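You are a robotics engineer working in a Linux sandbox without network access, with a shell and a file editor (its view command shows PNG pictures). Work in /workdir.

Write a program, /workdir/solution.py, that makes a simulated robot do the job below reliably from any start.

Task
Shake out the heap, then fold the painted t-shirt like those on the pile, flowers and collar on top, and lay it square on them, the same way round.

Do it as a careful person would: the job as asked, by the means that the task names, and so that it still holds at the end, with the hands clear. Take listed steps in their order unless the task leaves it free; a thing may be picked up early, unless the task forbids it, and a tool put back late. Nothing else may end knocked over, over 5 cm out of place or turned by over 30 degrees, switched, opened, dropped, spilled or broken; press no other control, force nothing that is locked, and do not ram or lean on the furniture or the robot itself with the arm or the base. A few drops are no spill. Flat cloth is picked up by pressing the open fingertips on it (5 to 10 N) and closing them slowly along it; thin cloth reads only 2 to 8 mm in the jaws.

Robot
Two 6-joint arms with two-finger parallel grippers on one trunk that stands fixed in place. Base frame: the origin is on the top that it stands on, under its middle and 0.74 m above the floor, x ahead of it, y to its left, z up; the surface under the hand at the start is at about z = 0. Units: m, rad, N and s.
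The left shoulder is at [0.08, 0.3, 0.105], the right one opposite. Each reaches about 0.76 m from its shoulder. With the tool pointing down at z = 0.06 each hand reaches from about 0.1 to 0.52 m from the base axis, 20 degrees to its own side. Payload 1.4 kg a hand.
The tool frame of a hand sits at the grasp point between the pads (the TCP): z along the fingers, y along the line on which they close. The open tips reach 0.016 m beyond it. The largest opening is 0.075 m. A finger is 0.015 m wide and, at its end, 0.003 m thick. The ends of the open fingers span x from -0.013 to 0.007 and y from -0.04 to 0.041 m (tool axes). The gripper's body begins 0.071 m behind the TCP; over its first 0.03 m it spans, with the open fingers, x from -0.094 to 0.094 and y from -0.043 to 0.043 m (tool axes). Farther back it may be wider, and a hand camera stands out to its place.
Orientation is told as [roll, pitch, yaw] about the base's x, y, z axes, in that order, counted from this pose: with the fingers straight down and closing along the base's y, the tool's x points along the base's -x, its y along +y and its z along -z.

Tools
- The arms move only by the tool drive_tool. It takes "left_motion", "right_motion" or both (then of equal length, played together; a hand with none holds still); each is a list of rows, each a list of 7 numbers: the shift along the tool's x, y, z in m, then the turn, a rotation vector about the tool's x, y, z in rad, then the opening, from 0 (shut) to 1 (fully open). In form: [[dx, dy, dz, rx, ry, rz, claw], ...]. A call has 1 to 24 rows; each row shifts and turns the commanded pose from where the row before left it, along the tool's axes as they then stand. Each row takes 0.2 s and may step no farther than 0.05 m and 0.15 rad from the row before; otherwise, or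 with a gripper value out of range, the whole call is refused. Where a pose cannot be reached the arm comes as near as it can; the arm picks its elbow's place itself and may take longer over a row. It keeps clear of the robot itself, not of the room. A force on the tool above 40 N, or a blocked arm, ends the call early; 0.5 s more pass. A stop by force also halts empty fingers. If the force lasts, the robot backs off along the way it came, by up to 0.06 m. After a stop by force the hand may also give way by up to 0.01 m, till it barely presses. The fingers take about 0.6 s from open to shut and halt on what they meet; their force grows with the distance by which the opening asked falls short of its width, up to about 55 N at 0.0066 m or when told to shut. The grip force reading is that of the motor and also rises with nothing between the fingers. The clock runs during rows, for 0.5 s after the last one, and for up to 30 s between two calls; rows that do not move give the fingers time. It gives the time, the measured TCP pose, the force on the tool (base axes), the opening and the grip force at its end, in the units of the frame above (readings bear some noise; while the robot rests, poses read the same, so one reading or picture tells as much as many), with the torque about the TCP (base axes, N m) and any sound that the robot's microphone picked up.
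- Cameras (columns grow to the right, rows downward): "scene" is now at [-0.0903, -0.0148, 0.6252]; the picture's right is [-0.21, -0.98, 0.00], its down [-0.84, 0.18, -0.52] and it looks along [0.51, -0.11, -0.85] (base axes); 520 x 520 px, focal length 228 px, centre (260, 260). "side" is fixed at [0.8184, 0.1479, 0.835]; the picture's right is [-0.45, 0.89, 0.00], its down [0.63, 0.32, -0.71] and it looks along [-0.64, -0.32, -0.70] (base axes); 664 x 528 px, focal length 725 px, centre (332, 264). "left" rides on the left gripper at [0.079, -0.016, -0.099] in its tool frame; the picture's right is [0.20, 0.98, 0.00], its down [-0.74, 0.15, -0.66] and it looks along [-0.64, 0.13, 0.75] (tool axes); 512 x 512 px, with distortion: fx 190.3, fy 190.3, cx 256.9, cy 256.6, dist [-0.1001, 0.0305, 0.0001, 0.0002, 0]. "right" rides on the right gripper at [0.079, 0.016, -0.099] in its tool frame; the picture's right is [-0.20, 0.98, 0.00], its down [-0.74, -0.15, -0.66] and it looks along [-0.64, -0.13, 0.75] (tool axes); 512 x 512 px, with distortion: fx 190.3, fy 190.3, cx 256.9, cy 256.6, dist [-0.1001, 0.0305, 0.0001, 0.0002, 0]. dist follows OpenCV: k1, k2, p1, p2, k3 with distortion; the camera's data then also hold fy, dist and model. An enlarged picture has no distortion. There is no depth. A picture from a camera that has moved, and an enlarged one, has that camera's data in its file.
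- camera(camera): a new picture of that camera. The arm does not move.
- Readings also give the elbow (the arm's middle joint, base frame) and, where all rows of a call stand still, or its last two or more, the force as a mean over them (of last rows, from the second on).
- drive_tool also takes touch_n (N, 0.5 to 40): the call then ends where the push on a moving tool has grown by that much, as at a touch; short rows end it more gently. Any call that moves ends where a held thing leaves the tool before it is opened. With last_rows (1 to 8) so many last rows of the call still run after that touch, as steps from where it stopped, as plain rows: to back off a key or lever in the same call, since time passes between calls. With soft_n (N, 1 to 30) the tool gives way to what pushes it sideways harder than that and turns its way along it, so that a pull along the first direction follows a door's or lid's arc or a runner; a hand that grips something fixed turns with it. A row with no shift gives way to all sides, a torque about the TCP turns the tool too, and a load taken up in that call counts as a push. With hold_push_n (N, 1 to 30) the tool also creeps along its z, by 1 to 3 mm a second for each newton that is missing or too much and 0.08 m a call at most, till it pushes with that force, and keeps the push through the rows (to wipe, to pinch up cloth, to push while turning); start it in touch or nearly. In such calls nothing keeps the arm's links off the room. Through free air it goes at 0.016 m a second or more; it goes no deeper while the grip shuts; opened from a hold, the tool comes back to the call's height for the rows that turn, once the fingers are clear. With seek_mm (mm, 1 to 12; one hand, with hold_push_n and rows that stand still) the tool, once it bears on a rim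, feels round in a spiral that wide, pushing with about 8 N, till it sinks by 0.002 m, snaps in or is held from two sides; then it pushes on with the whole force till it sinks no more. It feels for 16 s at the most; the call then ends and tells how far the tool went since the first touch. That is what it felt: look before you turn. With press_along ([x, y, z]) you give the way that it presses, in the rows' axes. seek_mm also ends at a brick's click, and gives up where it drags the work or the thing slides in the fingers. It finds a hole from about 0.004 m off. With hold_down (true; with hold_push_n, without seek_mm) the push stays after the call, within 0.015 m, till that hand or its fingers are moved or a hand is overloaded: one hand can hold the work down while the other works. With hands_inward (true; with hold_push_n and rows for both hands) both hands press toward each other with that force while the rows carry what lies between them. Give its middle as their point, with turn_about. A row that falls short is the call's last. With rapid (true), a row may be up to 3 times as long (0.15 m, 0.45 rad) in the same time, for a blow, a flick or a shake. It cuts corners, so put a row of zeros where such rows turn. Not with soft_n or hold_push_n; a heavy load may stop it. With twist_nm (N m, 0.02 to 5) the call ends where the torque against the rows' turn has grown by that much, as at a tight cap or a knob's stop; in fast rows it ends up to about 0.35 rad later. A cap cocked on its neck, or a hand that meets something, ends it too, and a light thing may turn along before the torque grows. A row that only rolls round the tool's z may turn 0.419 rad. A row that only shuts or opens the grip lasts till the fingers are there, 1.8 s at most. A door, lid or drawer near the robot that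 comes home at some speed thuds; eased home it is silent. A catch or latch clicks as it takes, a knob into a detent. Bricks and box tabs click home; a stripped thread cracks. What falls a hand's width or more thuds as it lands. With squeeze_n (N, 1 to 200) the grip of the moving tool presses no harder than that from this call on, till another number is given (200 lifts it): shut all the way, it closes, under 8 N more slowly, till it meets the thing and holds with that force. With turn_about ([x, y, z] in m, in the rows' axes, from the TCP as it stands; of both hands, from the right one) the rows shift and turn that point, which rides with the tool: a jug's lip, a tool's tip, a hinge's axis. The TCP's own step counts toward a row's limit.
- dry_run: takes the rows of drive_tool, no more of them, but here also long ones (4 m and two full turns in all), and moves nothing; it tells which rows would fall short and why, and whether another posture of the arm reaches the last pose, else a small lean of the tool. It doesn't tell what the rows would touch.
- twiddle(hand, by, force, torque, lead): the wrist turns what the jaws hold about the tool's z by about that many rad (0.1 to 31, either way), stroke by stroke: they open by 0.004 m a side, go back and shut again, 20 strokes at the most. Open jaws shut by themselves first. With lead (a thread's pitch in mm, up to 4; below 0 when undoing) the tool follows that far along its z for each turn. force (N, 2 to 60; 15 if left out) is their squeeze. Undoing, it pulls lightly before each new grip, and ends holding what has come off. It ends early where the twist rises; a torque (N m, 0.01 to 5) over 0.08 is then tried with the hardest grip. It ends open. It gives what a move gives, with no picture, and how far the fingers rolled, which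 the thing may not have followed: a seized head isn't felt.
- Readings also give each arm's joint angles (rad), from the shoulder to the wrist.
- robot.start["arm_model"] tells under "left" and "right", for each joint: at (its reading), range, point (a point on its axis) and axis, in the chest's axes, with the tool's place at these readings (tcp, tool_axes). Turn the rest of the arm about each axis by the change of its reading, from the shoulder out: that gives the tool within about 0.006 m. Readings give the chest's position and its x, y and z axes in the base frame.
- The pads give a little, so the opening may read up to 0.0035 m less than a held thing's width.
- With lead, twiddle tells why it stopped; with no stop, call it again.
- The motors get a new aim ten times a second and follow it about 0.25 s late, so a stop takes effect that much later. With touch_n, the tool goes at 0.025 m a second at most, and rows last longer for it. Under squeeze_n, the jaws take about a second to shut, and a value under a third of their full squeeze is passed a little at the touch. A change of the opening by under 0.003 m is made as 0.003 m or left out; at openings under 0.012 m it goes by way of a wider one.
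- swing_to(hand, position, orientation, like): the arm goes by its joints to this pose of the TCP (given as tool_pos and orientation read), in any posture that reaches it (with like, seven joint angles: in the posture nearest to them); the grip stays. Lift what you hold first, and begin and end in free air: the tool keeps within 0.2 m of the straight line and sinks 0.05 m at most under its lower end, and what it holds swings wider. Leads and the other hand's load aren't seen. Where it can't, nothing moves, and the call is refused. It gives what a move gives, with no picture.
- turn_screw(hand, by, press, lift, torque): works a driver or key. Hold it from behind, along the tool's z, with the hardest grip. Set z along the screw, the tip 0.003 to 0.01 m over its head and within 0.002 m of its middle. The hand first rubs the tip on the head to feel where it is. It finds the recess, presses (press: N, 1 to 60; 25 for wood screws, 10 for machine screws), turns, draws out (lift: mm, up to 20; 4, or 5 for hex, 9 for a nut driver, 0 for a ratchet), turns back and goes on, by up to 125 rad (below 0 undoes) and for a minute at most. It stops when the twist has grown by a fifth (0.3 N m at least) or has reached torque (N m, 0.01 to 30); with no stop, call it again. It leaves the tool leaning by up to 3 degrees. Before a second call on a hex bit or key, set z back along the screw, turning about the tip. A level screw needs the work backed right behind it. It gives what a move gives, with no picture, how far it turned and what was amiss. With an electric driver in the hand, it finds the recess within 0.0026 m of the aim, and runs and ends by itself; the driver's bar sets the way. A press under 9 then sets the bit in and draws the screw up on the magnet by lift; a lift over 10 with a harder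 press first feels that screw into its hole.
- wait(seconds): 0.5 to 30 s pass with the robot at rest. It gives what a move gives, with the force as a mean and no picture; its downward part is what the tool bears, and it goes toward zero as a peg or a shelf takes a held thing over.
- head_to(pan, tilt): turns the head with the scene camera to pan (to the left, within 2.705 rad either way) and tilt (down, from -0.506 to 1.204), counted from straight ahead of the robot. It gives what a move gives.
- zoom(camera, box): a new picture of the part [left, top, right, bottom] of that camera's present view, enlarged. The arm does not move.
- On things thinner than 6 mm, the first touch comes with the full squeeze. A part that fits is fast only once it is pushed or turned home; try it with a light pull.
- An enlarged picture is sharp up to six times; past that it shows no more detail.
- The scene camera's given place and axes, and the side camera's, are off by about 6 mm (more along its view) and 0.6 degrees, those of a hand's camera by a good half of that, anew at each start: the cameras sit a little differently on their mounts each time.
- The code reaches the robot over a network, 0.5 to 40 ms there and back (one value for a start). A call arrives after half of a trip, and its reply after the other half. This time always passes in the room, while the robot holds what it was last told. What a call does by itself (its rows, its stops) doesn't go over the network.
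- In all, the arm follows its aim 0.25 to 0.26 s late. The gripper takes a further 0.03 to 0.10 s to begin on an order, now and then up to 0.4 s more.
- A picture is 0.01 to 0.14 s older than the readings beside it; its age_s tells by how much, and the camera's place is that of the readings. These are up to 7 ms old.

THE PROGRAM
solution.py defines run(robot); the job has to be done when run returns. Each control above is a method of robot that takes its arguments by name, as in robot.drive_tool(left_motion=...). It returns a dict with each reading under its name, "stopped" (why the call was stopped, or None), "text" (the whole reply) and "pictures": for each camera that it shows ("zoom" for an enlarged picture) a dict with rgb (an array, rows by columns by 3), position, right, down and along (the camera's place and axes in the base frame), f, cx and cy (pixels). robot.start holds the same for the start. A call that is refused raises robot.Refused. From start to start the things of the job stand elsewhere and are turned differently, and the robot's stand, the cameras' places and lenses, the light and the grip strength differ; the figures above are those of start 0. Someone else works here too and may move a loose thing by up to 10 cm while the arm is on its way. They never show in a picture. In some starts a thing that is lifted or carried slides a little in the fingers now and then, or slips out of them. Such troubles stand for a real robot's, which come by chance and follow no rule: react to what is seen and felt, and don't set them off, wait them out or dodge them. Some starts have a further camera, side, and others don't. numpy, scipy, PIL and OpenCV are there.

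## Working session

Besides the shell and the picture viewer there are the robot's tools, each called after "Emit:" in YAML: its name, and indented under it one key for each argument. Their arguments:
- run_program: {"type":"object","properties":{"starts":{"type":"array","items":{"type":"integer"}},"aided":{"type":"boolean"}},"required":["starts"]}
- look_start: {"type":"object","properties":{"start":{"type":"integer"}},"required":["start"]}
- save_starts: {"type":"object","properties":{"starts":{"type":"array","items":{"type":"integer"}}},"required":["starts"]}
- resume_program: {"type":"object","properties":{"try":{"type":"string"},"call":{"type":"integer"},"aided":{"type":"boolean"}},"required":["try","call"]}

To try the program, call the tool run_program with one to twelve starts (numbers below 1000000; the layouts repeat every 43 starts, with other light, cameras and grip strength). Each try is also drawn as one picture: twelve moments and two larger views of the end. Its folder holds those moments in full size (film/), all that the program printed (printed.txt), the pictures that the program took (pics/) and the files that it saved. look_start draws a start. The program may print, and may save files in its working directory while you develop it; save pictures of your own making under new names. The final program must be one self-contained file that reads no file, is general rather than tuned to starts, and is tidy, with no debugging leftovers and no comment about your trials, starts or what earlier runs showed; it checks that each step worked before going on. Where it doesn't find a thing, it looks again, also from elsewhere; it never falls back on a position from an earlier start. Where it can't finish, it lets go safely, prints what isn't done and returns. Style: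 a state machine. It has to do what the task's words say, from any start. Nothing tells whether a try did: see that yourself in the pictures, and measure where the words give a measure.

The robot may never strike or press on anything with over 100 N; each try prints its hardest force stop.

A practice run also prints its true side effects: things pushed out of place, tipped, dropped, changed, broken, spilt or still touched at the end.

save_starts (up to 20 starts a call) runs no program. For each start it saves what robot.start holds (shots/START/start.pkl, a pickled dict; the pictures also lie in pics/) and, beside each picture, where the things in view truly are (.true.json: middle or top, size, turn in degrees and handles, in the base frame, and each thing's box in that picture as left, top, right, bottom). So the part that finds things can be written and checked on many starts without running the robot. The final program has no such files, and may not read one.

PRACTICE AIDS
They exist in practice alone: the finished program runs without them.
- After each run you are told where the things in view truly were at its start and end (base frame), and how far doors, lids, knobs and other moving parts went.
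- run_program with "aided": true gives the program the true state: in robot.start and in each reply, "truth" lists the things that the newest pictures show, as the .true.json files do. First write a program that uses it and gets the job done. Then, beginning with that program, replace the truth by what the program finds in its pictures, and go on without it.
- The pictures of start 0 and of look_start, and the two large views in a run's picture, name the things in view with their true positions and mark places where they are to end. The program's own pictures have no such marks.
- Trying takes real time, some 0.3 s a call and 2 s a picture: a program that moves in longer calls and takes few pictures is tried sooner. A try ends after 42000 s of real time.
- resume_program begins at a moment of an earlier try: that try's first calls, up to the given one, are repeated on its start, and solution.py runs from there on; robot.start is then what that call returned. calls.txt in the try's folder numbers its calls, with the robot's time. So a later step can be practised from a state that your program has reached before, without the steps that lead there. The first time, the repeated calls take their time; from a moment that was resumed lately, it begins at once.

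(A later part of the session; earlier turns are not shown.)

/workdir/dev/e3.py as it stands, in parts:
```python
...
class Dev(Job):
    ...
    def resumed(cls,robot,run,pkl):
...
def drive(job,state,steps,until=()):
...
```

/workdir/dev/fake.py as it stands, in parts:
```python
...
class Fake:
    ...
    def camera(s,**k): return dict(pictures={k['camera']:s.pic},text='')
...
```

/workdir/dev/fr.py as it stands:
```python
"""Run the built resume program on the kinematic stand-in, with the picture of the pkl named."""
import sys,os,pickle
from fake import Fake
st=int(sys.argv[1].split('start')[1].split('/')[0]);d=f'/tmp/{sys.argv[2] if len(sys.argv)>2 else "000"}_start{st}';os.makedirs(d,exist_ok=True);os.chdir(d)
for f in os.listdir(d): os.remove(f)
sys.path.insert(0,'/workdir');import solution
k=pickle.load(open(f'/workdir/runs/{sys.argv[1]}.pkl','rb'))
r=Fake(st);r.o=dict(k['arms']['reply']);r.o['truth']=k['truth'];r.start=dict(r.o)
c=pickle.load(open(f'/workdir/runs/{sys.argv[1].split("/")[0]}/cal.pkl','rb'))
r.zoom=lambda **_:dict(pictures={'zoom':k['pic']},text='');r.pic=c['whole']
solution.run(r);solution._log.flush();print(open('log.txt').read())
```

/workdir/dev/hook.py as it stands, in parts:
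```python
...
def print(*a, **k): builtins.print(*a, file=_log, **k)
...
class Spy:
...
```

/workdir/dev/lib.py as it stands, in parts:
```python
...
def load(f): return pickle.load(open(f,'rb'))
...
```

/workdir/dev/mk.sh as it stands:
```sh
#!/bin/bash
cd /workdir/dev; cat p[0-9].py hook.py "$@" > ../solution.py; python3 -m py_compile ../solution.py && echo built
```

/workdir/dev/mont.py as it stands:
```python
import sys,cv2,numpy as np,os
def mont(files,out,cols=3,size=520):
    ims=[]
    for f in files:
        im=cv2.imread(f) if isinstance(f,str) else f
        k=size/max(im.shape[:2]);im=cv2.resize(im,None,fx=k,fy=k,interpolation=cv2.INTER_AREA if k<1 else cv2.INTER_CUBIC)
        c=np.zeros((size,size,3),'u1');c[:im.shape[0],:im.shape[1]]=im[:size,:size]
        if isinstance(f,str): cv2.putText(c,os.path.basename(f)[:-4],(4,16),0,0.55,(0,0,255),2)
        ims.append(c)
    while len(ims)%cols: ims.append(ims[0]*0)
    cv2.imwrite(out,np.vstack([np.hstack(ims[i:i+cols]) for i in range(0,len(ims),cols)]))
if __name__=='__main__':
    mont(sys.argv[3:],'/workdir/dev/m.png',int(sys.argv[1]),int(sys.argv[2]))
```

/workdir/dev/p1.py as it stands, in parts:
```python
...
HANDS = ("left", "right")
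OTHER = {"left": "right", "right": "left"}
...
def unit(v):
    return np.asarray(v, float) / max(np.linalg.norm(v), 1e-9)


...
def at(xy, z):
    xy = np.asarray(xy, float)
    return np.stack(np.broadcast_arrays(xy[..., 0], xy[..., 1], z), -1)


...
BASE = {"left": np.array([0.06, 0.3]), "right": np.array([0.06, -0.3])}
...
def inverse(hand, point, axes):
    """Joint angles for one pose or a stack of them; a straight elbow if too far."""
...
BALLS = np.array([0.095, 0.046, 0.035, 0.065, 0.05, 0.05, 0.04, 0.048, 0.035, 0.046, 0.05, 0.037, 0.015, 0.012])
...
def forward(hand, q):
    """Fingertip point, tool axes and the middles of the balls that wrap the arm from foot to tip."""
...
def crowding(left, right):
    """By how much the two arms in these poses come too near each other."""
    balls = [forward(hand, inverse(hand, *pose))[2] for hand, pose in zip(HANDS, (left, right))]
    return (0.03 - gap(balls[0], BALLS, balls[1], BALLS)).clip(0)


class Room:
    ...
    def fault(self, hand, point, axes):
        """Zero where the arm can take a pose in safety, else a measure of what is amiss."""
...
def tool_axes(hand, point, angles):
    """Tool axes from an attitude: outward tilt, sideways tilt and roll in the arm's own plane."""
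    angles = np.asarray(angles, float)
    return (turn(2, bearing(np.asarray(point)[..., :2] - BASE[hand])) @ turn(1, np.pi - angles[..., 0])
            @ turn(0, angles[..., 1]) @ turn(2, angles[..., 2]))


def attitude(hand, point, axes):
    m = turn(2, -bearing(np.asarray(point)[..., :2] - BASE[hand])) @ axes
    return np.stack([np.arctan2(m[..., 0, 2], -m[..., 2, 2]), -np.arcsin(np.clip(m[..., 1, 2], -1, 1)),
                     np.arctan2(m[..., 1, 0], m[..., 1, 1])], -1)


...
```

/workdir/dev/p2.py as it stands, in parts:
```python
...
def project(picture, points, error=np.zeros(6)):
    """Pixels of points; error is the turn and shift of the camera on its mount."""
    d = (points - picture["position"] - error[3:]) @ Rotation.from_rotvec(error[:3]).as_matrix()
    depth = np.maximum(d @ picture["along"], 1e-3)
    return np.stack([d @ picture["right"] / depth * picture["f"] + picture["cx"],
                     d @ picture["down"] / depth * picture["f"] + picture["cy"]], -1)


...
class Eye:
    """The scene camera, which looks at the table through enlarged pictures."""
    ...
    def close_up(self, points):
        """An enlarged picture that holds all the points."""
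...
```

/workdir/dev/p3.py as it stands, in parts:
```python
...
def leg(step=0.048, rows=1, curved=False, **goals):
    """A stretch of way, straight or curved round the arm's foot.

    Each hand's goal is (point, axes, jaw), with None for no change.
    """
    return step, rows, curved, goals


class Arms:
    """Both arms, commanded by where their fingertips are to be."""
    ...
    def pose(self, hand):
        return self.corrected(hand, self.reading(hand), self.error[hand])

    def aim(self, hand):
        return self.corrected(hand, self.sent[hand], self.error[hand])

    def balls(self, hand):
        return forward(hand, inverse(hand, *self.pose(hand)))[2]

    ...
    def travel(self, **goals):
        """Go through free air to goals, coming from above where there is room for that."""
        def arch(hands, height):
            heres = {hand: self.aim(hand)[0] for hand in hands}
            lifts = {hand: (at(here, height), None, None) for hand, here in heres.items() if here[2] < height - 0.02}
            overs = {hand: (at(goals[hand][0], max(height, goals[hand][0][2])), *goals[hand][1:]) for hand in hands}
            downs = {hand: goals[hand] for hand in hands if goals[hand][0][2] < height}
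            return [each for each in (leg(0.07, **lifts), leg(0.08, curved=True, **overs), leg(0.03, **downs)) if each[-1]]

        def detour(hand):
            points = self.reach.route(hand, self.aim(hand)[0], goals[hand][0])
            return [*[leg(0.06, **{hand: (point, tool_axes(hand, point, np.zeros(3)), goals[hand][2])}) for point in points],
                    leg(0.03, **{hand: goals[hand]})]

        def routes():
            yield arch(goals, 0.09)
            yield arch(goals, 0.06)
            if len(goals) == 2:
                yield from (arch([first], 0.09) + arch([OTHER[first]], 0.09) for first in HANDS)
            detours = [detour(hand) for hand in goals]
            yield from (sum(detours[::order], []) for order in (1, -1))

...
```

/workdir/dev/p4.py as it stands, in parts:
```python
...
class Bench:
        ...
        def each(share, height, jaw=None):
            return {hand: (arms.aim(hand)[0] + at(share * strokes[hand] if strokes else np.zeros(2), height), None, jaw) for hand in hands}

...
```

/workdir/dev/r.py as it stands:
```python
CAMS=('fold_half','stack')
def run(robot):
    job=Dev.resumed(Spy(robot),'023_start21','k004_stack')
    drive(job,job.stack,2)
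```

```bash
cd /workdir/dev; cat > /tmp/dbg.py <<'E'
def run(robot):
    job=Dev.resumed(Spy(robot),'023_start21','k004_stack')
    op=Arms.plan
    def plan(s,legs,*a):
        out=op(s,legs,*a)
        w=out[0]
        if len(w)==2:
            print('PLAN',out[2])
            for l,r in zip(w['left'],w['right']):
                print('   ',l[0],attitude('left',*l[:2]).round(1),r[0],attitude('right',*r[:2]).round(1),s.room.fault('left',*l[:2]).round(3),s.room.fault('right',*r[:2]).round(3),crowding(l[:2],r[:2]).round(3))
        return out
    Arms.plan=plan
    drive(job,job.stack,1)
E
./mk.sh e3.py /tmp/dbg.py; python3 fr.py 023_start21/k004_stack | cut -c1-200 | sed -n '/PINCH/,$p' | head -90
```

```text
built
PINCH {'left': (array([0.28 , 0.199]), array([ 0.01, -0.1 , -1.51])), 'right': (array([0.14, 0.13]), array([0.08, 0.06, 0.65]))}
PLAN 0.07967013479640062
    [0.35  0.311 0.148] [ 0.3 -0.  -0.2] [ 0.555 -0.124  0.153] [0.7 0.  0.1] 0.0 0.0 0.0
    [0.34  0.294 0.14 ] [ 0.2 -0.  -0.4] [ 0.515 -0.058  0.144] [0.6 0.  0.2] 0.0 0.0 0.0
    [0.329 0.277 0.132] [ 0.2 -0.  -0.5] [0.466 0.001 0.136] [0.6 0.  0.2] 0.0 0.0 0.0
    [0.317 0.261 0.124] [ 0.2 -0.  -0.7] [0.409 0.052 0.127] [0.5 0.  0.3] 0.0 0.0 0.0
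    [0.304 0.246 0.116] [ 0.1 -0.1 -0.9] [0.344 0.093 0.118] [0.4 0.  0.4] 0.0 0.0 0.0
    [0.29  0.233 0.107] [ 0.1 -0.1 -1.1] [0.274 0.124 0.109] [0.3 0.  0.5] 0.0 0.0 0.025
    [0.274 0.221 0.099] [ 0.  -0.1 -1.3] [0.2   0.143 0.1  ] [0.2 0.1 0.6] 0.0 0.0 0.078
    [0.258 0.211 0.09 ] [ 0.  -0.1 -1.5] [0.123 0.149 0.09 ] [0.1 0.1 0.7] 0.0 0.0 0.004
    [0.258 0.211 0.072] [ 0.  -0.1 -1.5] [0.123 0.149 0.072] [0.1 0.1 0.7] 0.0 0.0 0.003
    [0.258 0.211 0.055] [ 0.  -0.1 -1.5] [0.123 0.149 0.055] [0.1 0.1 0.7] 0.0 0.0 0.003
PLAN 0.0811033144285696
    [0.35  0.311 0.144] [ 0.3 -0.  -0.2] [ 0.555 -0.124  0.149] [0.7 0.  0.1] 0.0 0.0 0.0
    [0.34  0.294 0.133] [ 0.2 -0.  -0.4] [ 0.515 -0.058  0.137] [0.6 0.  0.2] 0.0 0.0 0.0
    [0.329 0.277 0.121] [ 0.2 -0.  -0.5] [0.466 0.001 0.125] [0.5 0.  0.2] 0.0 0.0 0.0
    [0.317 0.261 0.11 ] [ 0.2 -0.  -0.7] [0.409 0.052 0.113] [0.4 0.  0.3] 0.0 0.0 0.0
    [0.304 0.246 0.098] [ 0.1 -0.1 -0.9] [0.344 0.093 0.1  ] [0.4 0.  0.4] 0.0 0.0 0.0
    [0.29  0.233 0.085] [ 0.1 -0.1 -1.1] [0.274 0.124 0.087] [0.3 0.  0.5] 0.0 0.0 0.026
    [0.274 0.221 0.073] [ 0.  -0.1 -1.3] [0.2   0.143 0.074] [0.2 0.1 0.6] 0.0 0.0 0.076
    [0.258 0.211 0.06 ] [ 0.  -0.1 -1.5] [0.123 0.149 0.06 ] [0.1 0.1 0.7] 0.0 0.0 0.004
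    [0.258 0.211 0.055] [ 0.  -0.1 -1.5] [0.123 0.149 0.055] [0.1 0.1 0.7] 0.0 0.0 0.003
PLAN 0.07083969868028803
    [0.34  0.293 0.14 ] [ 0.2 -0.  -0.4] [ 0.584 -0.195  0.161] [ 0.8 -0.  -0. ] 0.0 0.0 0.0
    [0.316 0.26  0.123] [ 0.2 -0.1 -0.7] [ 0.584 -0.195  0.161] [ 0.8 -0.  -0. ] 0.0 0.0 0.0
    [0.289 0.232 0.107] [ 0.1 -0.1 -1.1] [ 0.584 -0.195  0.161] [ 0.8 -0.  -0. ] 0.0 0.0 0.0
    [0.258 0.211 0.09 ] [ 0.  -0.1 -1.5] [ 0.584 -0.195  0.161] [ 0.8 -0.  -0. ] 0.0 0.0 0.0
    [0.258 0.211 0.072] [ 0.  -0.1 -1.5] [ 0.584 -0.195  0.161] [ 0.8 -0.  -0. ] 0.0 0.0 0.0
    [0.258 0.211 0.055] [ 0.  -0.1 -1.5] [ 0.584 -0.195  0.161] [ 0.8 -0.  -0. ] 0.0 0.0 0.0
    [0.258 0.211 0.055] [ 0.  -0.1 -1.5] [ 0.555 -0.124  0.153] [0.7 0.  0.1] 0.0 0.0 0.0
    [0.258 0.211 0.055] [ 0.  -0.1 -1.5] [ 0.515 -0.058  0.144] [0.6 0.  0.2] 0.0 0.0 0.0
    [0.258 0.211 0.055] [ 0.  -0.1 -1.5] [0.466 0.001 0.136] [0.6 0.  0.2] 0.0 0.0 0.0
    [0.258 0.211 0.055] [ 0.  -0.1 -1.5] [0.409 0.052 0.127] [0.5 0.  0.3] 0.0 0.0 0.0
    [0.258 0.211 0.055] [ 0.  -0.1 -1.5] [0.344 0.093 0.118] [0.4 0.  0.4] 0.0 0.0 0.0
    [0.258 0.211 0.055] [ 0.  -0.1 -1.5] [0.274 0.124 0.109] [0.3 0.  0.5] 0.0 0.0 0.034
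    [0.258 0.211 0.055] [ 0.  -0.1 -1.5] [0.2   0.143 0.1  ] [0.2 0.1 0.6] 0.0 0.0 0.052
    [0.258 0.211 0.055] [ 0.  -0.1 -1.5] [0.123 0.149 0.09 ] [0.1 0.1 0.7] 0.0 0.0 0.016
    [0.258 0.211 0.055] [ 0.  -0.1 -1.5] [0.123 0.149 0.072] [0.1 0.1 0.7] 0.0 0.0 0.007
    [0.258 0.211 0.055] [ 0.  -0.1 -1.5] [0.123 0.149 0.055] [0.1 0.1 0.7] 0.0 0.0 0.003
PLAN 0.01443379289195991
    [0.358 0.33  0.156] [ 0.3  0.  -0. ] [ 0.555 -0.124  0.153] [0.7 0.  0.1] 0.0 0.0 0.0
    [0.358 0.33  0.156] [ 0.3  0.  -0. ] [ 0.515 -0.058  0.144] [0.6 0.  0.2] 0.0 0.0 0.0
    [0.358 0.33  0.156] [ 0.3  0.  -0. ] [0.466 0.001 0.136] [0.6 0.  0.2] 0.0 0.0 0.0
    [0.358 0.33  0.156] [ 0.3  0.  -0. ] [0.409 0.052 0.127] [0.5 0.  0.3] 0.0 0.0 0.0
    [0.358 0.33  0.156] [ 0.3  0.  -0. ] [0.344 0.093 0.118] [0.4 0.  0.4] 0.0 0.0 0.0
    [0.358 0.33  0.156] [ 0.3  0.  -0. ] [0.274 0.124 0.109] [0.3 0.  0.5] 0.0 0.0 0.0
    [0.358 0.33  0.156] [ 0.3  0.  -0. ] [0.2   0.143 0.1  ] [0.2 0.1 0.6] 0.0 0.0 0.0
    [0.358 0.33  0.156] [ 0.3  0.  -0. ] [0.123 0.149 0.09 ] [0.1 0.1 0.7] 0.0 0.0 0.011
    [0.358 0.33  0.156] [ 0.3  0.  -0. ] [0.123 0.149 0.072] [0.1 0.1 0.7] 0.0 0.0 0.014
    [0.358 0.33  0.156] [ 0.3  0.  -0. ] [0.123 0.149 0.055] [0.1 0.1 0.7] 0.0 0.0 0.014
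    [0.34  0.293 0.14 ] [ 0.2 -0.  -0.4] [0.123 0.149 0.055] [0.1 0.1 0.7] 0.0 0.0 0.013
    [0.316 0.26  0.123] [ 0.2 -0.1 -0.7] [0.123 0.149 0.055] [0.1 0.1 0.7] 0.0 0.0 0.01
    [0.289 0.232 0.107] [ 0.1 -0.1 -1.1] [0.123 0.149 0.055] [0.1 0.1 0.7] 0.0 0.0 0.003
    [0.258 0.211 0.09 ] [ 0.  -0.1 -1.5] [0.123 0.149 0.055] [0.1 0.1 0.7] 0.0 0.0 0.0
    [0.258 0.211 0.072] [ 0.  -0.1 -1.5] [0.123 0.149 0.055] [0.1 0.1 0.7] 0.0 0.0 0.001
    [0.258 0.211 0.055] [ 0.  -0.1 -1.5] [0.123 0.149 0.055] [0.1 0.1 0.7] 0.0 0.0 0.003
PLAN 0.02870423739524964
    [0.353 0.317 0.148] [ 0.2  0.  -0. ] [ 0.584 -0.195  0.161] [ 0.8 -0.  -0. ] 0.0 0.0 0.0
    [0.348 0.305 0.14 ] [ 0.  0. -0.] [ 0.584 -0.195  0.161] [ 0.8 -0.  -0. ] 0.0 0.0 0.0
    [0.319 0.268 0.12 ] [0. 0. 0.] [ 0.584 -0.195  0.161] [ 0.8 -0.  -0. ] 0.0 0.0 0.0
    [0.29 0.23 0.1 ] [ 0. -0.  0.] [ 0.584 -0.195  0.161] [ 0.8 -0.  -0. ] 0.0 0.0 0.0
    [0.287 0.228 0.096] [ 0.  -0.  -0.1] [ 0.584 -0.195  0.161] [ 0.8 -0.  -0. ] 0.0 0.0 0.0
    [0.284 0.226 0.091] [ 0.  -0.  -0.3] [ 0.584 -0.195  0.161] [ 0.8 -0.  -0. ] 0.0 0.0 0.0
    [0.281 0.224 0.087] [ 0.  -0.  -0.4] [ 0.584 -0.195  0.161] [ 0.8 -0.  -0. ] 0.0 0.0 0.0
    [0.277 0.222 0.082] [ 0.  -0.  -0.6] [ 0.584 -0.195  0.161] [ 0.8 -0.  -0. ] 0.0 0.0 0.0
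    [0.274 0.221 0.078] [ 0.  -0.1 -0.7] [ 0.584 -0.195  0.161] [ 0.8 -0.  -0. ] 0.0 0.0 0.0
    [0.271 0.219 0.073] [ 0.  -0.1 -0.9] [ 0.584 -0.195  0.161] [ 0.8 -0.  -0. ] 0.0 0.0 0.0
    [0.268 0.217 0.069] [ 0.  -0.1 -1. ] [ 0.584 -0.195  0.161] [ 0.8 -0.  -0. ] 0.0 0.0 0.0
    [0.265 0.215 0.064] [ 0.  -0.1 -1.2] [ 0.584 -0.195  0.161] [ 0.8 -0.  -0. ] 0.0 0.0 0.0
    [0.261 0.213 0.06 ] [ 0.  -0.1 -1.4] [ 0.584 -0.195  0.161] [ 0.8 -0.  -0. ] 0.0 0.0 0.0
    [0.258 0.211 0.055] [ 0.  -0.1 -1.5] [ 0.584 -0.195  0.161] [ 0.8 -0.  -0. ] 0.0 0.0 0.0
    [0.258 0.211 0.055] [ 0.  -0.1 -1.5] [ 0.565 -0.178  0.14 ] [ 0.5 -0.   0. ] 0.0 0.0 0.0
    [0.258 0.211 0.055] [ 0.  -0.1 -1.5] [ 0.528 -0.166  0.13 ] [ 0.4  0.  -0. ] 0.0 0.0 0.0
    [0.258 0.211 0.055] [ 0.  -0.1 -1.5] [ 0.49  -0.153  0.12 ] [0.2 0.  0. ] 0.0 0.0 0.0
    [0.258 0.211 0.055] [ 0.  -0.1 -1.5] [ 0.453 -0.145  0.12 ] [ 0.2  0.  -0. ] 0.0 0.0 0.0
    [0.258 0.211 0.055] [ 0.  -0.1 -1.5] [ 0.415 -0.137  0.12 ] [ 0.1 -0.   0. ] 0.0 0.0 0.0
    [0.258 0.211 0.055] [ 0.  -0.1 -1.5] [ 0.378 -0.103  0.12 ] [ 0.1 -0.   0. ] 0.0 0.0 0.0
    [0.258 0.211 0.055] [ 0.  -0.1 -1.5] [ 0.34 -0.07  0.12] [ 0. -0.  0.] 0.0 0.0 0.0
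    [0.258 0.211 0.055] [ 0.  -0.1 -1.5] [ 0.303 -0.032  0.12 ] [ 0. -0.  0.] 0.0 0.0 0.0
    [0.258 0.211 0.055] [ 0.  -0.1 -1.5] [0.265 0.005 0.12 ] [ 0.  0. -0.] 0.0 0.0 0.0
    [0.258 0.211 0.055] [ 0.  -0.1 -1.5] [0.228 0.043 0.12 ] [ 0.1 -0.   0. ] 0.0 0.0 0.008
    [0.258 0.211 0.055] [ 0.  -0.1 -1.5] [0.19 0.08 0.12] [ 0.1 -0.  -0. ] 0.0 0.0 0.028
    [0.258 0.211 0.055] [ 0.  -0.1 -1.5] [0.173 0.097 0.104] [0.1 0.  0.2] 0.0 0.0 0.027
    [0.258 0.211 0.055] [ 0.  -0.1 -1.5] [0.157 0.114 0.087] [0.1 0.  0.3] 0.0 0.0 0.025
    [0.258 0.211 0.055] [ 0.  -0.1 -1.5] [0.14  0.132 0.071] [0.1 0.1 0.5] 0.0 0.0 0.016
    [0.258 0.211 0.055] [ 0.  -0.1 -1.5] [0.123 0.149 0.055] [0.1 0.1 0.7] 0.0 0.0 0.003
PLAN 0.037246971029106485
    [0.358 0.33  0.156] [ 0.3  0.  -0. ] [ 0.565 -0.178  0.14 ] [ 0.5 -0.   0. ] 0.0 0.0 0.0
    [0.358 0.33  0.156] [ 0.3  0.  -0. ] [ 0.528 -0.166  0.13 ] [ 0.4  0.  -0. ] 0.0 0.0 0.0
    [0.358 0.33  0.156] [ 0.3  0.  -0. ] [ 0.49  -0.153  0.12 ] [0.2 0.  0. ] 0.0 0.0 0.0
```

```bash
cd /workdir/dev; python3 - <<'E'
s=open('p3.py').read()
old=s[s.index('        def arch(hands, height):'):s.index('        def detour(hand):')]
new='''        def arch(hands, height, short=0.0):
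            heres = {hand: self.aim(hand)[0] for hand in hands}
            lifts = {hand: (at(here, height), None, None) for hand, here in heres.items() if here[2] < height - 0.02}
            overs = {hand: (at(goals[hand][0], max(height, goals[hand][0][2])), *goals[hand][1:]) for hand in hands}
            befores = {hand: (point - short * at(unit(point[:2] - BASE[hand]), 0), *rest) for hand, (point, *rest) in overs.items()}
            downs = {hand: goals[hand] for hand in hands if goals[hand][0][2] < height}
            legs = (leg(0.07, **lifts), leg(0.08, curved=not short, **befores), leg(0.05, **overs if short else {}), leg(0.03, **downs))
            return [each for each in legs if each[-1]]

'''
s=s.replace(old,new)
old=s[s.index('            yield arch(goals, 0.09)\n'):s.index('            detours = [detour(hand)')]
new='''            for height, short in ((0.09, 0.0), (0.09, 0.06), (0.06, 0.0), (0.06, 0.001)):
                yield arch(goals, height, short)
                if len(goals) == 2:
                    yield from (arch([first], height, short) + arch([OTHER[first]], height, short) for first in HANDS)
'''
s=s.replace(old,new)
open('p3.py','w').write(s)
E
./mk.sh e3.py r.py; python3 fr.py 023_start21/k004_stack | cut -c1-200
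```

```text
built
STATE stack call 166 t 0 wall 2
TRUTH [[0.24, 0.192, 0.03], [0.17, 0.172, 0.005], [0.199, 0.099, 0.005], [0.273, 0.117, 0.005]] [0.177, 0.183, 0.002] 0.26 0.054
LOOK stack  area 0.041 pile [0.623 0.218] 184
KEEP k001_stack 167
BOX [0.244 0.11 ] 32.0 [0.201 0.207]
CARRY 0.5045302562670889 13.393204158293658 0.0 [[[0.0, -0.0, -1.8], [0.0, -0.0, -1.8], [0.3, 0.3, -1.8], [0.5, 0.3, -1.8], [0.6, 0.3, -1.8], [0.8, 0.6, -1.8], [0.9, 0.6, -1.8], [1.2, 0.6, -1.8], [1.2
PINCH {'left': (array([0.28 , 0.199]), array([ 0.01, -0.1 , -1.51])), 'right': (array([0.14, 0.13]), array([0.08, 0.06, 0.65]))}
  faults [0.08, 0.071, 0.014, 0.045, 0.016, 0.051, 0.081, 0.054, 0.016, 0.056, 0.058, 0.016, 0.029, 0.037] {'left': array([0.26, 0.21, 0.06]), 'right': array([0.12, 0.15, 0.06])}
SETBACK the arms have no clear way
STATE recover call 167 t 0 wall 3
```

```bash
cd /workdir/dev; cat > r.py <<'E'
CAMS=('fold_half','stack')
_p=Arms.plan
def _loose(s,*a):
    w,x,f=_p(s,*a);return w,x,f*0.8
Arms.plan=_loose
def run(robot):
    job=Dev.resumed(Spy(robot),'023_start21','k004_stack')
    drive(job,job.stack,2)
E
./mk.sh e3.py r.py; python3 fr.py 023_start21/k004_stack | cut -c1-200
```

```text
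built
STATE stack call 166 t 0 wall 2
TRUTH [[0.24, 0.192, 0.03], [0.17, 0.172, 0.005], [0.199, 0.099, 0.005], [0.273, 0.117, 0.005]] [0.177, 0.183, 0.002] 0.26 0.054
LOOK stack  area 0.041 pile [0.623 0.218] 184
KEEP k001_stack 167
BOX [0.244 0.11 ] 32.0 [0.201 0.207]
CARRY 0.5045302562670889 13.393204158293658 0.0 [[[0.0, -0.0, -1.8], [0.0, -0.0, -1.8], [0.3, 0.3, -1.8], [0.5, 0.3, -1.8], [0.6, 0.3, -1.8], [0.8, 0.6, -1.8], [0.9, 0.6, -1.8], [1.2, 0.6, -1.8], [1.2
PINCH {'left': (array([0.28 , 0.199]), array([ 0.01, -0.1 , -1.51])), 'right': (array([0.14, 0.13]), array([0.08, 0.06, 0.65]))}
  [168 drive_tool wall 0 dt 3.7 t 3.7] L [0.2636, 0.2073, 0.0749] F[-0.7, -0.7, -1.5] w 0.05 R [0.1367, 0.1562, 0.0669] F[-4.1, -0.9, -1.8] w 0.05
  faults [0.08, 0.071, 0.014, 0.045, 0.016, 0.051, 0.081, 0.054, 0.016, 0.056, 0.058, 0.016, 0.029, 0.037] {'left': array([0.26, 0.21, 0.06]), 'right': array([0.12, 0.15, 0.06])}
  [169 drive_tool wall 0 dt 1.7 t 5.4] L [0.2511, 0.2108, 0.016] F[-0.7, -0.7, -1.5] w 0.05 R [0.1309, 0.1419, 0.016] F[-4.1, -0.9, -1.8] w 0.05
  faults [0.008] {'left': array([ 0.25,  0.21, -0.01]), 'right': array([ 0.12,  0.13, -0.02])}
  [170 drive_tool wall 0 dt 2.3 t 7.7] L [0.2723, 0.1999, 0.016] F[-0.7, -0.7, -1.5] w 0.003 R [0.1471, 0.1222, 0.016] F[-4.1, -0.9, -1.8] w 0.003
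  [171 drive_tool wall 0 dt 1.1 t 8.8] L [0.2787, 0.1942, 0.0448] F[-0.7, -0.7, -1.5] w 0.003 R [0.147, 0.1292, 0.0369] F[-4.1, -0.9, -1.8] w 0.003
KEEP k002_cams 
  [174 drive_tool wall 0 dt 5.3 t 14.1] L [0.6868, 0.3157, 0.2811] F[-0.7, -0.7, -1.5] w 0.003 R [0.5396, 0.2845, 0.2648] F[-4.1, -0.9, -1.8] w 0.003
KEEP k003_carry 
  [176 drive_tool wall 0 dt 3.1 t 17.2] L [0.7025, 0.1437, 0.0866] F[-0.7, -0.7, -1.5] w 0.003 R [0.5612, 0.1241, 0.0658] F[-4.1, -0.9, -1.8] w 0.003
KEEP k004_cams 
  [179 drive_tool wall 0 dt 1.9 t 19.1] L [0.7039, 0.1042, 0.1443] F[-0.7, -0.7, -1.5] w 0.03 R [0.5645, 0.0843, 0.1258] F[-4.1, -0.9, -1.8] w 0.03
STATE inspect call 179 t 19.1 wall 3
  [180 drive_tool wall 0 dt 1.7 t 20.8] L [0.3617, 0.325, 0.1744] F[-0.7, -0.7, -1.5] w 0.03 R [0.5789, -0.196, 0.1681] F[-4.1, -0.9, -1.8] w 0.03
FINAL {'name': 'painted t-shirt', 'centre': [0.24, 0.097, 0.016], 'corners': [[0.264, 0.221, 0.04], [0.112, 0.135, 0.01], [0.212, -0.033, 0.016], [0.363, 0.074, 0.022]], 'top_z': 0.054, 'own_corners':
  own [array([ 0.383, -0.003,  0.03 ]), array([0.455, 0.012, 0.005]), array([0.431, 0.087, 0.005]), array([0.356, 0.075, 0.005]), array([0.447, 0.002, 0.002])]
KEEP k005_inspect 181
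```

Emit:
run_program:
  starts: []

```text
refused: 1 to 12 whole numbers below 1000000
```

Emit:
resume_program:
  try: "023_start21"
  call: 166
  aided: true

```text
start 21: the program ran to its end; ended at 272 s after 2 calls; force stops 1, the hardest at 44 N; side effects: none; picture: runs/024_start21/film.png
truly, at the start (base frame, m): painted t-shirt middle [0.194, 0.111, 0.028], its own corners (two of the hem, then the upper outer ends) [[0.147, 0.065, 0.002], [0.237, 0.048, 0.002], [0.276, 0.061, 0.001], [0.1, 0.112, 0.001]], the middle of its top edge [0.26, 0.188, 0.002], 20% lying open; folded blue t-shirt middle [0.613, 0.212, 0.031], turned -176.0 degrees; folded blue t-shirt middle [0.619, 0.207, 0.01], turned -178.0 degrees
truly, at the end (base frame, m): painted t-shirt middle [0.24, 0.097, 0.016], its own corners (two of the hem, then the upper outer ends) [[0.24, 0.192, 0.03], [0.17, 0.172, 0.005], [0.199, 0.099, 0.005], [0.273, 0.117, 0.005]], the middle of its top edge [0.177, 0.183, 0.002], 26% lying open; folded blue t-shirt middle [0.617, 0.208, 0.031], turned -176.0 degrees; folded blue t-shirt middle [0.623, 0.204, 0.01], turned -179.0 degrees
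```

```bash
cd /workdir/runs/024_start21; cut -c1-330 log.txt; ls film | tail -3; cat printed.txt | tail
```

```text
STATE stack call 166 t 0 wall 2
TRUTH [[0.24, 0.192, 0.03], [0.17, 0.172, 0.005], [0.199, 0.099, 0.005], [0.273, 0.117, 0.005]] [0.177, 0.183, 0.002] 0.26 0.054
LOOK stack  area 0.041 pile [0.623 0.218] 184
KEEP k001_stack 167
BOX [0.244 0.11 ] 32.0 [0.201 0.207]
CARRY 0.5736327095198774 12.439956303056547 0.0022388487631650688 [[[0.2, -0.0, -1.8], [0.2, -0.0, -1.8], [0.3, 0.3, -1.8], [0.5, 0.3, -1.8], [0.6, 0.3, -1.8], [0.8, 0.6, -1.8], [0.9, 0.6, -1.8], [1.2, 0.6, -1.8], [1.2, 0.6, -1.8], [1.0, 0.6, -1.8], [0.9, 0.3, -1.4], [0.8, -0.0, -1.4]], [[0.1, 0.2, 0.8], [0.2, 0.1, 0.8], [0.3, -
PINCH {'left': (array([0.28 , 0.201]), array([ 0.01, -0.1 , -1.5 ])), 'right': (array([0.14, 0.13]), array([0.14, 0.15, 0.82]))}
  [168 drive_tool wall 10 dt 272.1 t 272.1] L [0.2158, 0.2687, 0.0743] F[2.3, 0.0, 1.6] w 0.0503 R [0.1706, 0.0564, 0.1106] F[0.3, 4.3, 0.5] w 0.0466 !! ['stopped in row 19 (right hand): the force on the tool passed its limit at 44 N (the readings are from after the stop) (hand on the other arm); the commanded pose is now the me
  faults [0.079, 0.072, 0.016, 0.039, 0.011, 0.056, 0.08, 0.057, 0.013, 0.048, 0.052, 0.013, 0.028, 0.033] {'left': array([0.26, 0.21, 0.06]), 'right': array([0.13, 0.15, 0.06])}
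SETBACK stopped in row 19 (right hand): the force on the tool passed its limit at 44 N (the readings are from after the stop) (hand on the other arm); the commanded pose is now the measured one
STATE recover call 168 t 272.1 wall 14
09_272s.png
10_272s.png
11_272s.png
```

View /workdir/runs/024_start21/film.png

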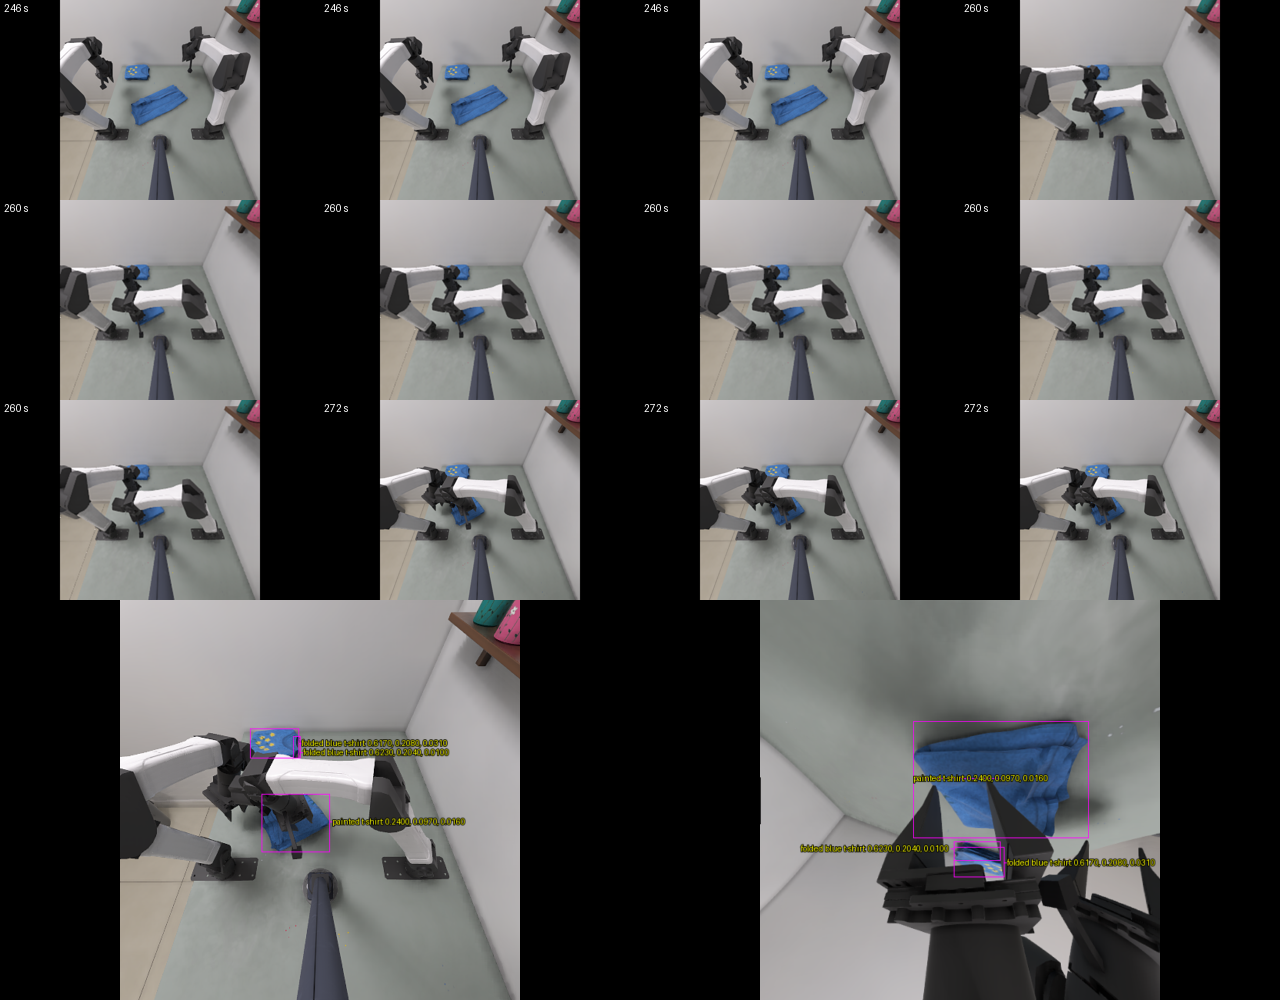

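```bash
cd /workdir/dev; grep -o "stopped in row 19.*" ../runs/024_start21/log.txt | head -1 | cut -c1-600; tail -3 ../runs/024_start21/calls.txt | cut -c1-2500; ls ../runs/024_start21/film ../runs/024_start21/pics; python3 - <<'E'
import cv2
im=cv2.imread('/workdir/runs/024_start21/film/11_272s.png');print(im.shape)
h,w=im.shape[:2]
c=im[int(.35*h):int(.75*h),int(.15*w):int(.6*w)]
c=cv2.resize(c,None,fx=4,fy=4,interpolation=cv2.INTER_CUBIC)
c=(255*(c/255.)**0.55).astype('u1')
cv2.imwrite('m.png',c)
E
```

```text
stopped in row 19 (right hand): the force on the tool passed its limit at 44 N (the readings are from after the stop) (hand on the other arm); the commanded pose is now the measured one']
166 265.0 s zoom
167 267.1 s zoom
168 272.1 s drive_tool
../runs/024_start21/film:
00_246s.png
01_246s.png
02_246s.png
03_260s.png
04_260s.png
05_260s.png
06_260s.png
07_260s.png
08_260s.png
09_272s.png
10_272s.png
11_272s.png

../runs/024_start21/pics:
204_zoom.json
204_zoom.png
205_zoom.json
205_zoom.png
(400, 640, 3)
```

View /workdir/dev/m.png

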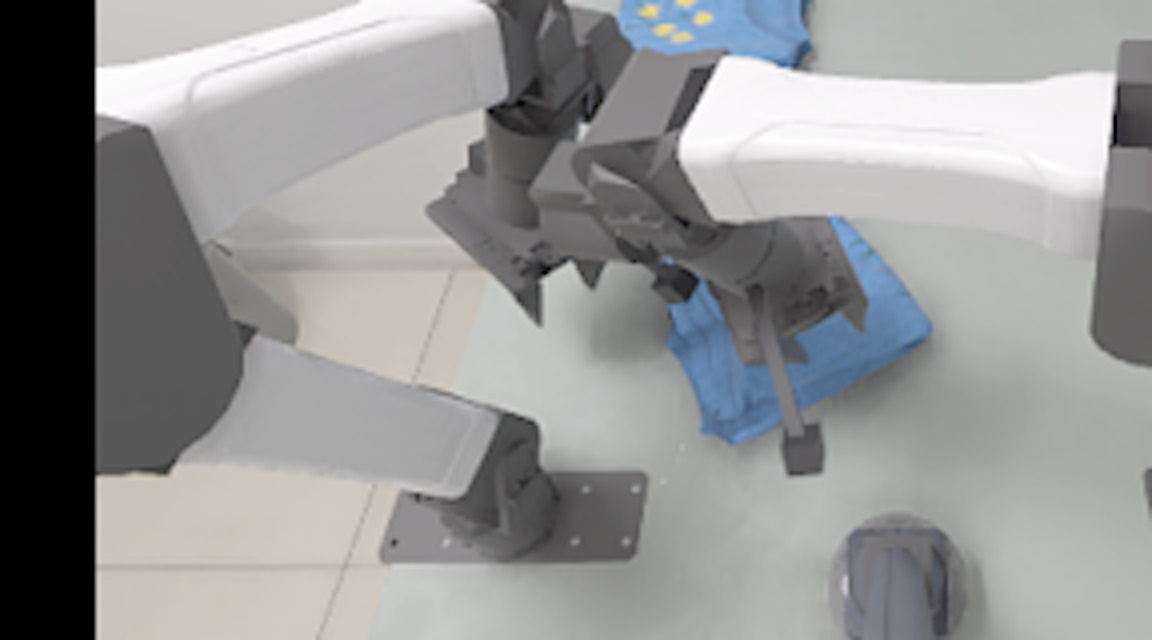

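```bash
cd /workdir/dev; grep -n "BALLS\|balls\[" p*.py | cut -c1-170; cat lib.py; ls ../shots/0/pics ../runs/015_start0/pics | head -30
```

```text
p1.py:104:BALLS = np.array([0.095, 0.046, 0.035, 0.065, 0.05, 0.05, 0.04, 0.048, 0.035, 0.046, 0.05, 0.037, 0.015, 0.012])
p1.py:106:POLE_BALLS = np.array([0.085, 0.065, 0.055, 0.04, 0.035])
p1.py:140:    return (0.03 - gap(balls[0], BALLS, balls[1], BALLS)).clip(0)
p1.py:160:        apart = self.offsets[self.walled] - balls[..., 4:, :2] @ self.normals[self.walled].T
p1.py:161:        beside, below = apart - self.SHELF_DEPTH, self.SHELF_HEIGHT - balls[..., 4:, 2:]
p1.py:163:        return (np.minimum(apart - 0.02, shelf) - BALLS[4:, None]).min((-1, -2), initial=1.0)
p1.py:171:        low = (BALLS[4:-1] - 0.005 + np.minimum(point[..., 2:], 0) - balls[..., 4:-1, 2]).clip(0).max(-1)
p1.py:172:        own = np.minimum(gap(balls[..., 7:, :], BALLS[7:], balls[..., :4, :], BALLS[:4]) - 0.02,
p1.py:173:                         gap(balls[..., 4:, :], BALLS[4:], POLE, POLE_BALLS) - 0.005)
p1.py:175:        folded = (0.07 - ((balls[..., 8, :2] - BASE[hand]) * outward).sum(-1) / (norm(outward) + 1e-6)).clip(0)
p3.py:33:        hidden = [(eye.uncovered(table, each, BALLS) < 0.02).mean() + 2 * (eye.uncovered(cloth, each, BALLS) < 0.04).mean() for each in balls]
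p3.py:199:                faults = self.room.fault(hand, point, axes) + (BALLS - obstacle(balls))[:, [7, 8, 9, 10, 12]].clip(0).max(1)
p3.py:202:                options.append((angles[best], costs[best], balls[best, 4:]))
p3.py:204:            apart = cdist(balls[0].reshape(-1, 3), balls[1].reshape(-1, 3)).reshape(150, 10, 150, 10) - BALLS[4:, None, None] - BALLS[4:]
p3.py:265:            radii = BALLS + 0.035 * (np.arange(14) == 10) + 0.015 * (np.arange(14) == 12)
p3.py:267:                           eye.uncovered(point, arms.balls(OTHER[hand]), BALLS))
import pickle,sys,glob,json,os
for f in sorted(glob.glob('/workdir/dev/p[0-9].py')): exec(open(f).read())
from mont import mont
np.set_printoptions(precision=3,suppress=True,linewidth=200)
def mkeye(run):
    d=pickle.load(open(run+'/cal.pkl','rb'));e=Eye.__new__(Eye)
    e.error,e.table_blue,e.whole=d['err'],d['tb'],d['whole'];r=d['room'];e.room=Room(r['normals'],r['offsets'],r['walled'])
    return e
def load(f): return pickle.load(open(f,'rb'))
def start_of(r): return int(r.rstrip('/').split('start')[-1])
def true_pile(s): return max([t for t in json.load(open(f'/workdir/shots/{s}/pics/000_scene.true.json'))['things'] if t['name'].startswith('folded')],key=lambda t:t['centre'][2])
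../runs/015_start0/pics:
000_left.json
000_left.png
000_right.json
000_right.png
000_scene.json
000_scene.png
000_side.json
000_side.png
002_scene.json
002_scene.png
004_zoom.json
004_zoom.png
007_zoom.json
007_zoom.png
009_zoom.json
009_zoom.png
011_zoom.json
011_zoom.png
014_zoom.json
014_zoom.png
016_zoom.json
016_zoom.png
018_zoom.json
018_zoom.png
021_zoom.json
021_zoom.png
023_zoom.json
023_zoom.png
025_zoom.json
```

```bash
cd /workdir/dev; cat > /tmp/g.py <<'E'
def run(robot):
    r=Spy(robot);eye=Eye(r);arms=Arms(r,eye);out=[]
    for ang in ([1.2,0,0],[1.2,0,1.57],[1.2,0,-1.57],[0.2,0,0],[0.2,0,1.57]):
        p=np.array([0.42,-0.02,0.3 if ang[0]>1 else 0.12]);h='right'
        arms.travel(**{h:(p,tool_axes(h,p,ang),0.05)})
        b=arms.balls(h)[7:]
        pic=eye.close_up(np.vstack([b+d for d in np.vstack([np.eye(3),-np.eye(3)])*0.05]))
        side=r.camera(camera='side')['pictures']['side']
        out.append((arms.pose(h),pic,side))
    pickle.dump(out,open('g.pkl','wb'))
E
./mk.sh /tmp/g.py
```

```text
built
```

Emit:
run_program:
  starts: [0]

```text
start 0: the program ran to its end; ended at 13 s after 17 calls; force stops 0; side effects: none; picture: runs/025_start0/film.png
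truly, at the start (base frame, m): painted t-shirt middle [0.298, -0.049, 0.028], its own corners (two of the hem, then the upper outer ends) [[0.298, 0.017, 0.002], [0.222, -0.035, 0.002], [0.205, -0.071, 0.001], [0.365, 0.016, 0.001]], the middle of its top edge [0.305, -0.15, 0.002], 20% lying open; folded blue t-shirt middle [0.589, -0.306, 0.031], turned 146.0 degrees; folded blue t-shirt middle [0.591, -0.314, 0.01], turned 143.0 degrees
truly, at the end (base frame, m): painted t-shirt middle [0.298, -0.049, 0.028], its own corners (two of the hem, then the upper outer ends) [[0.298, 0.017, 0.002], [0.222, -0.035, 0.002], [0.205, -0.071, 0.001], [0.365, 0.016, 0.001]], the middle of its top edge [0.305, -0.15, 0.002], 20% lying open; folded blue t-shirt middle [0.589, -0.306, 0.031], turned 146.0 degrees; folded blue t-shirt middle [0.591, -0.314, 0.01], turned 143.0 degrees
```

```bash
cd /workdir/dev; cat > t23.py <<'E'
from lib import *
out=load('../runs/025_start0/g.pkl');ims=[]
for (p,R),pic,side in out:
    b=forward('right',inverse('right',p,R))[2]
    for k,P in enumerate((pic,side)):
        im=(255*(P['rgb'][...,::-1]/255.)**0.6).astype('u1');s=1
        px=project(P,b);rad=BALLS*P['f']/((b-P['position'])@P['along'])
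        if k==1:
            c=px[7:].mean(0).astype(int);s=2.0;im=cv2.warpAffine(im,np.array([[s,0,260-s*c[0]],[0,s,260-s*c[1]]]),(520,520),flags=cv2.INTER_CUBIC);px=(px-c)*s+260;rad*=s
        im=np.ascontiguousarray(im)
        for q,r in list(zip(px,rad))[6:]: cv2.circle(im,tuple(q.round().astype(int).tolist()),int(r),(0,0,255),1)
        ims.append(im)
mont(ims[::2]+ims[1::2],'m.png',5,380)
E
python3 t23.py
```

```text
(no output)
```

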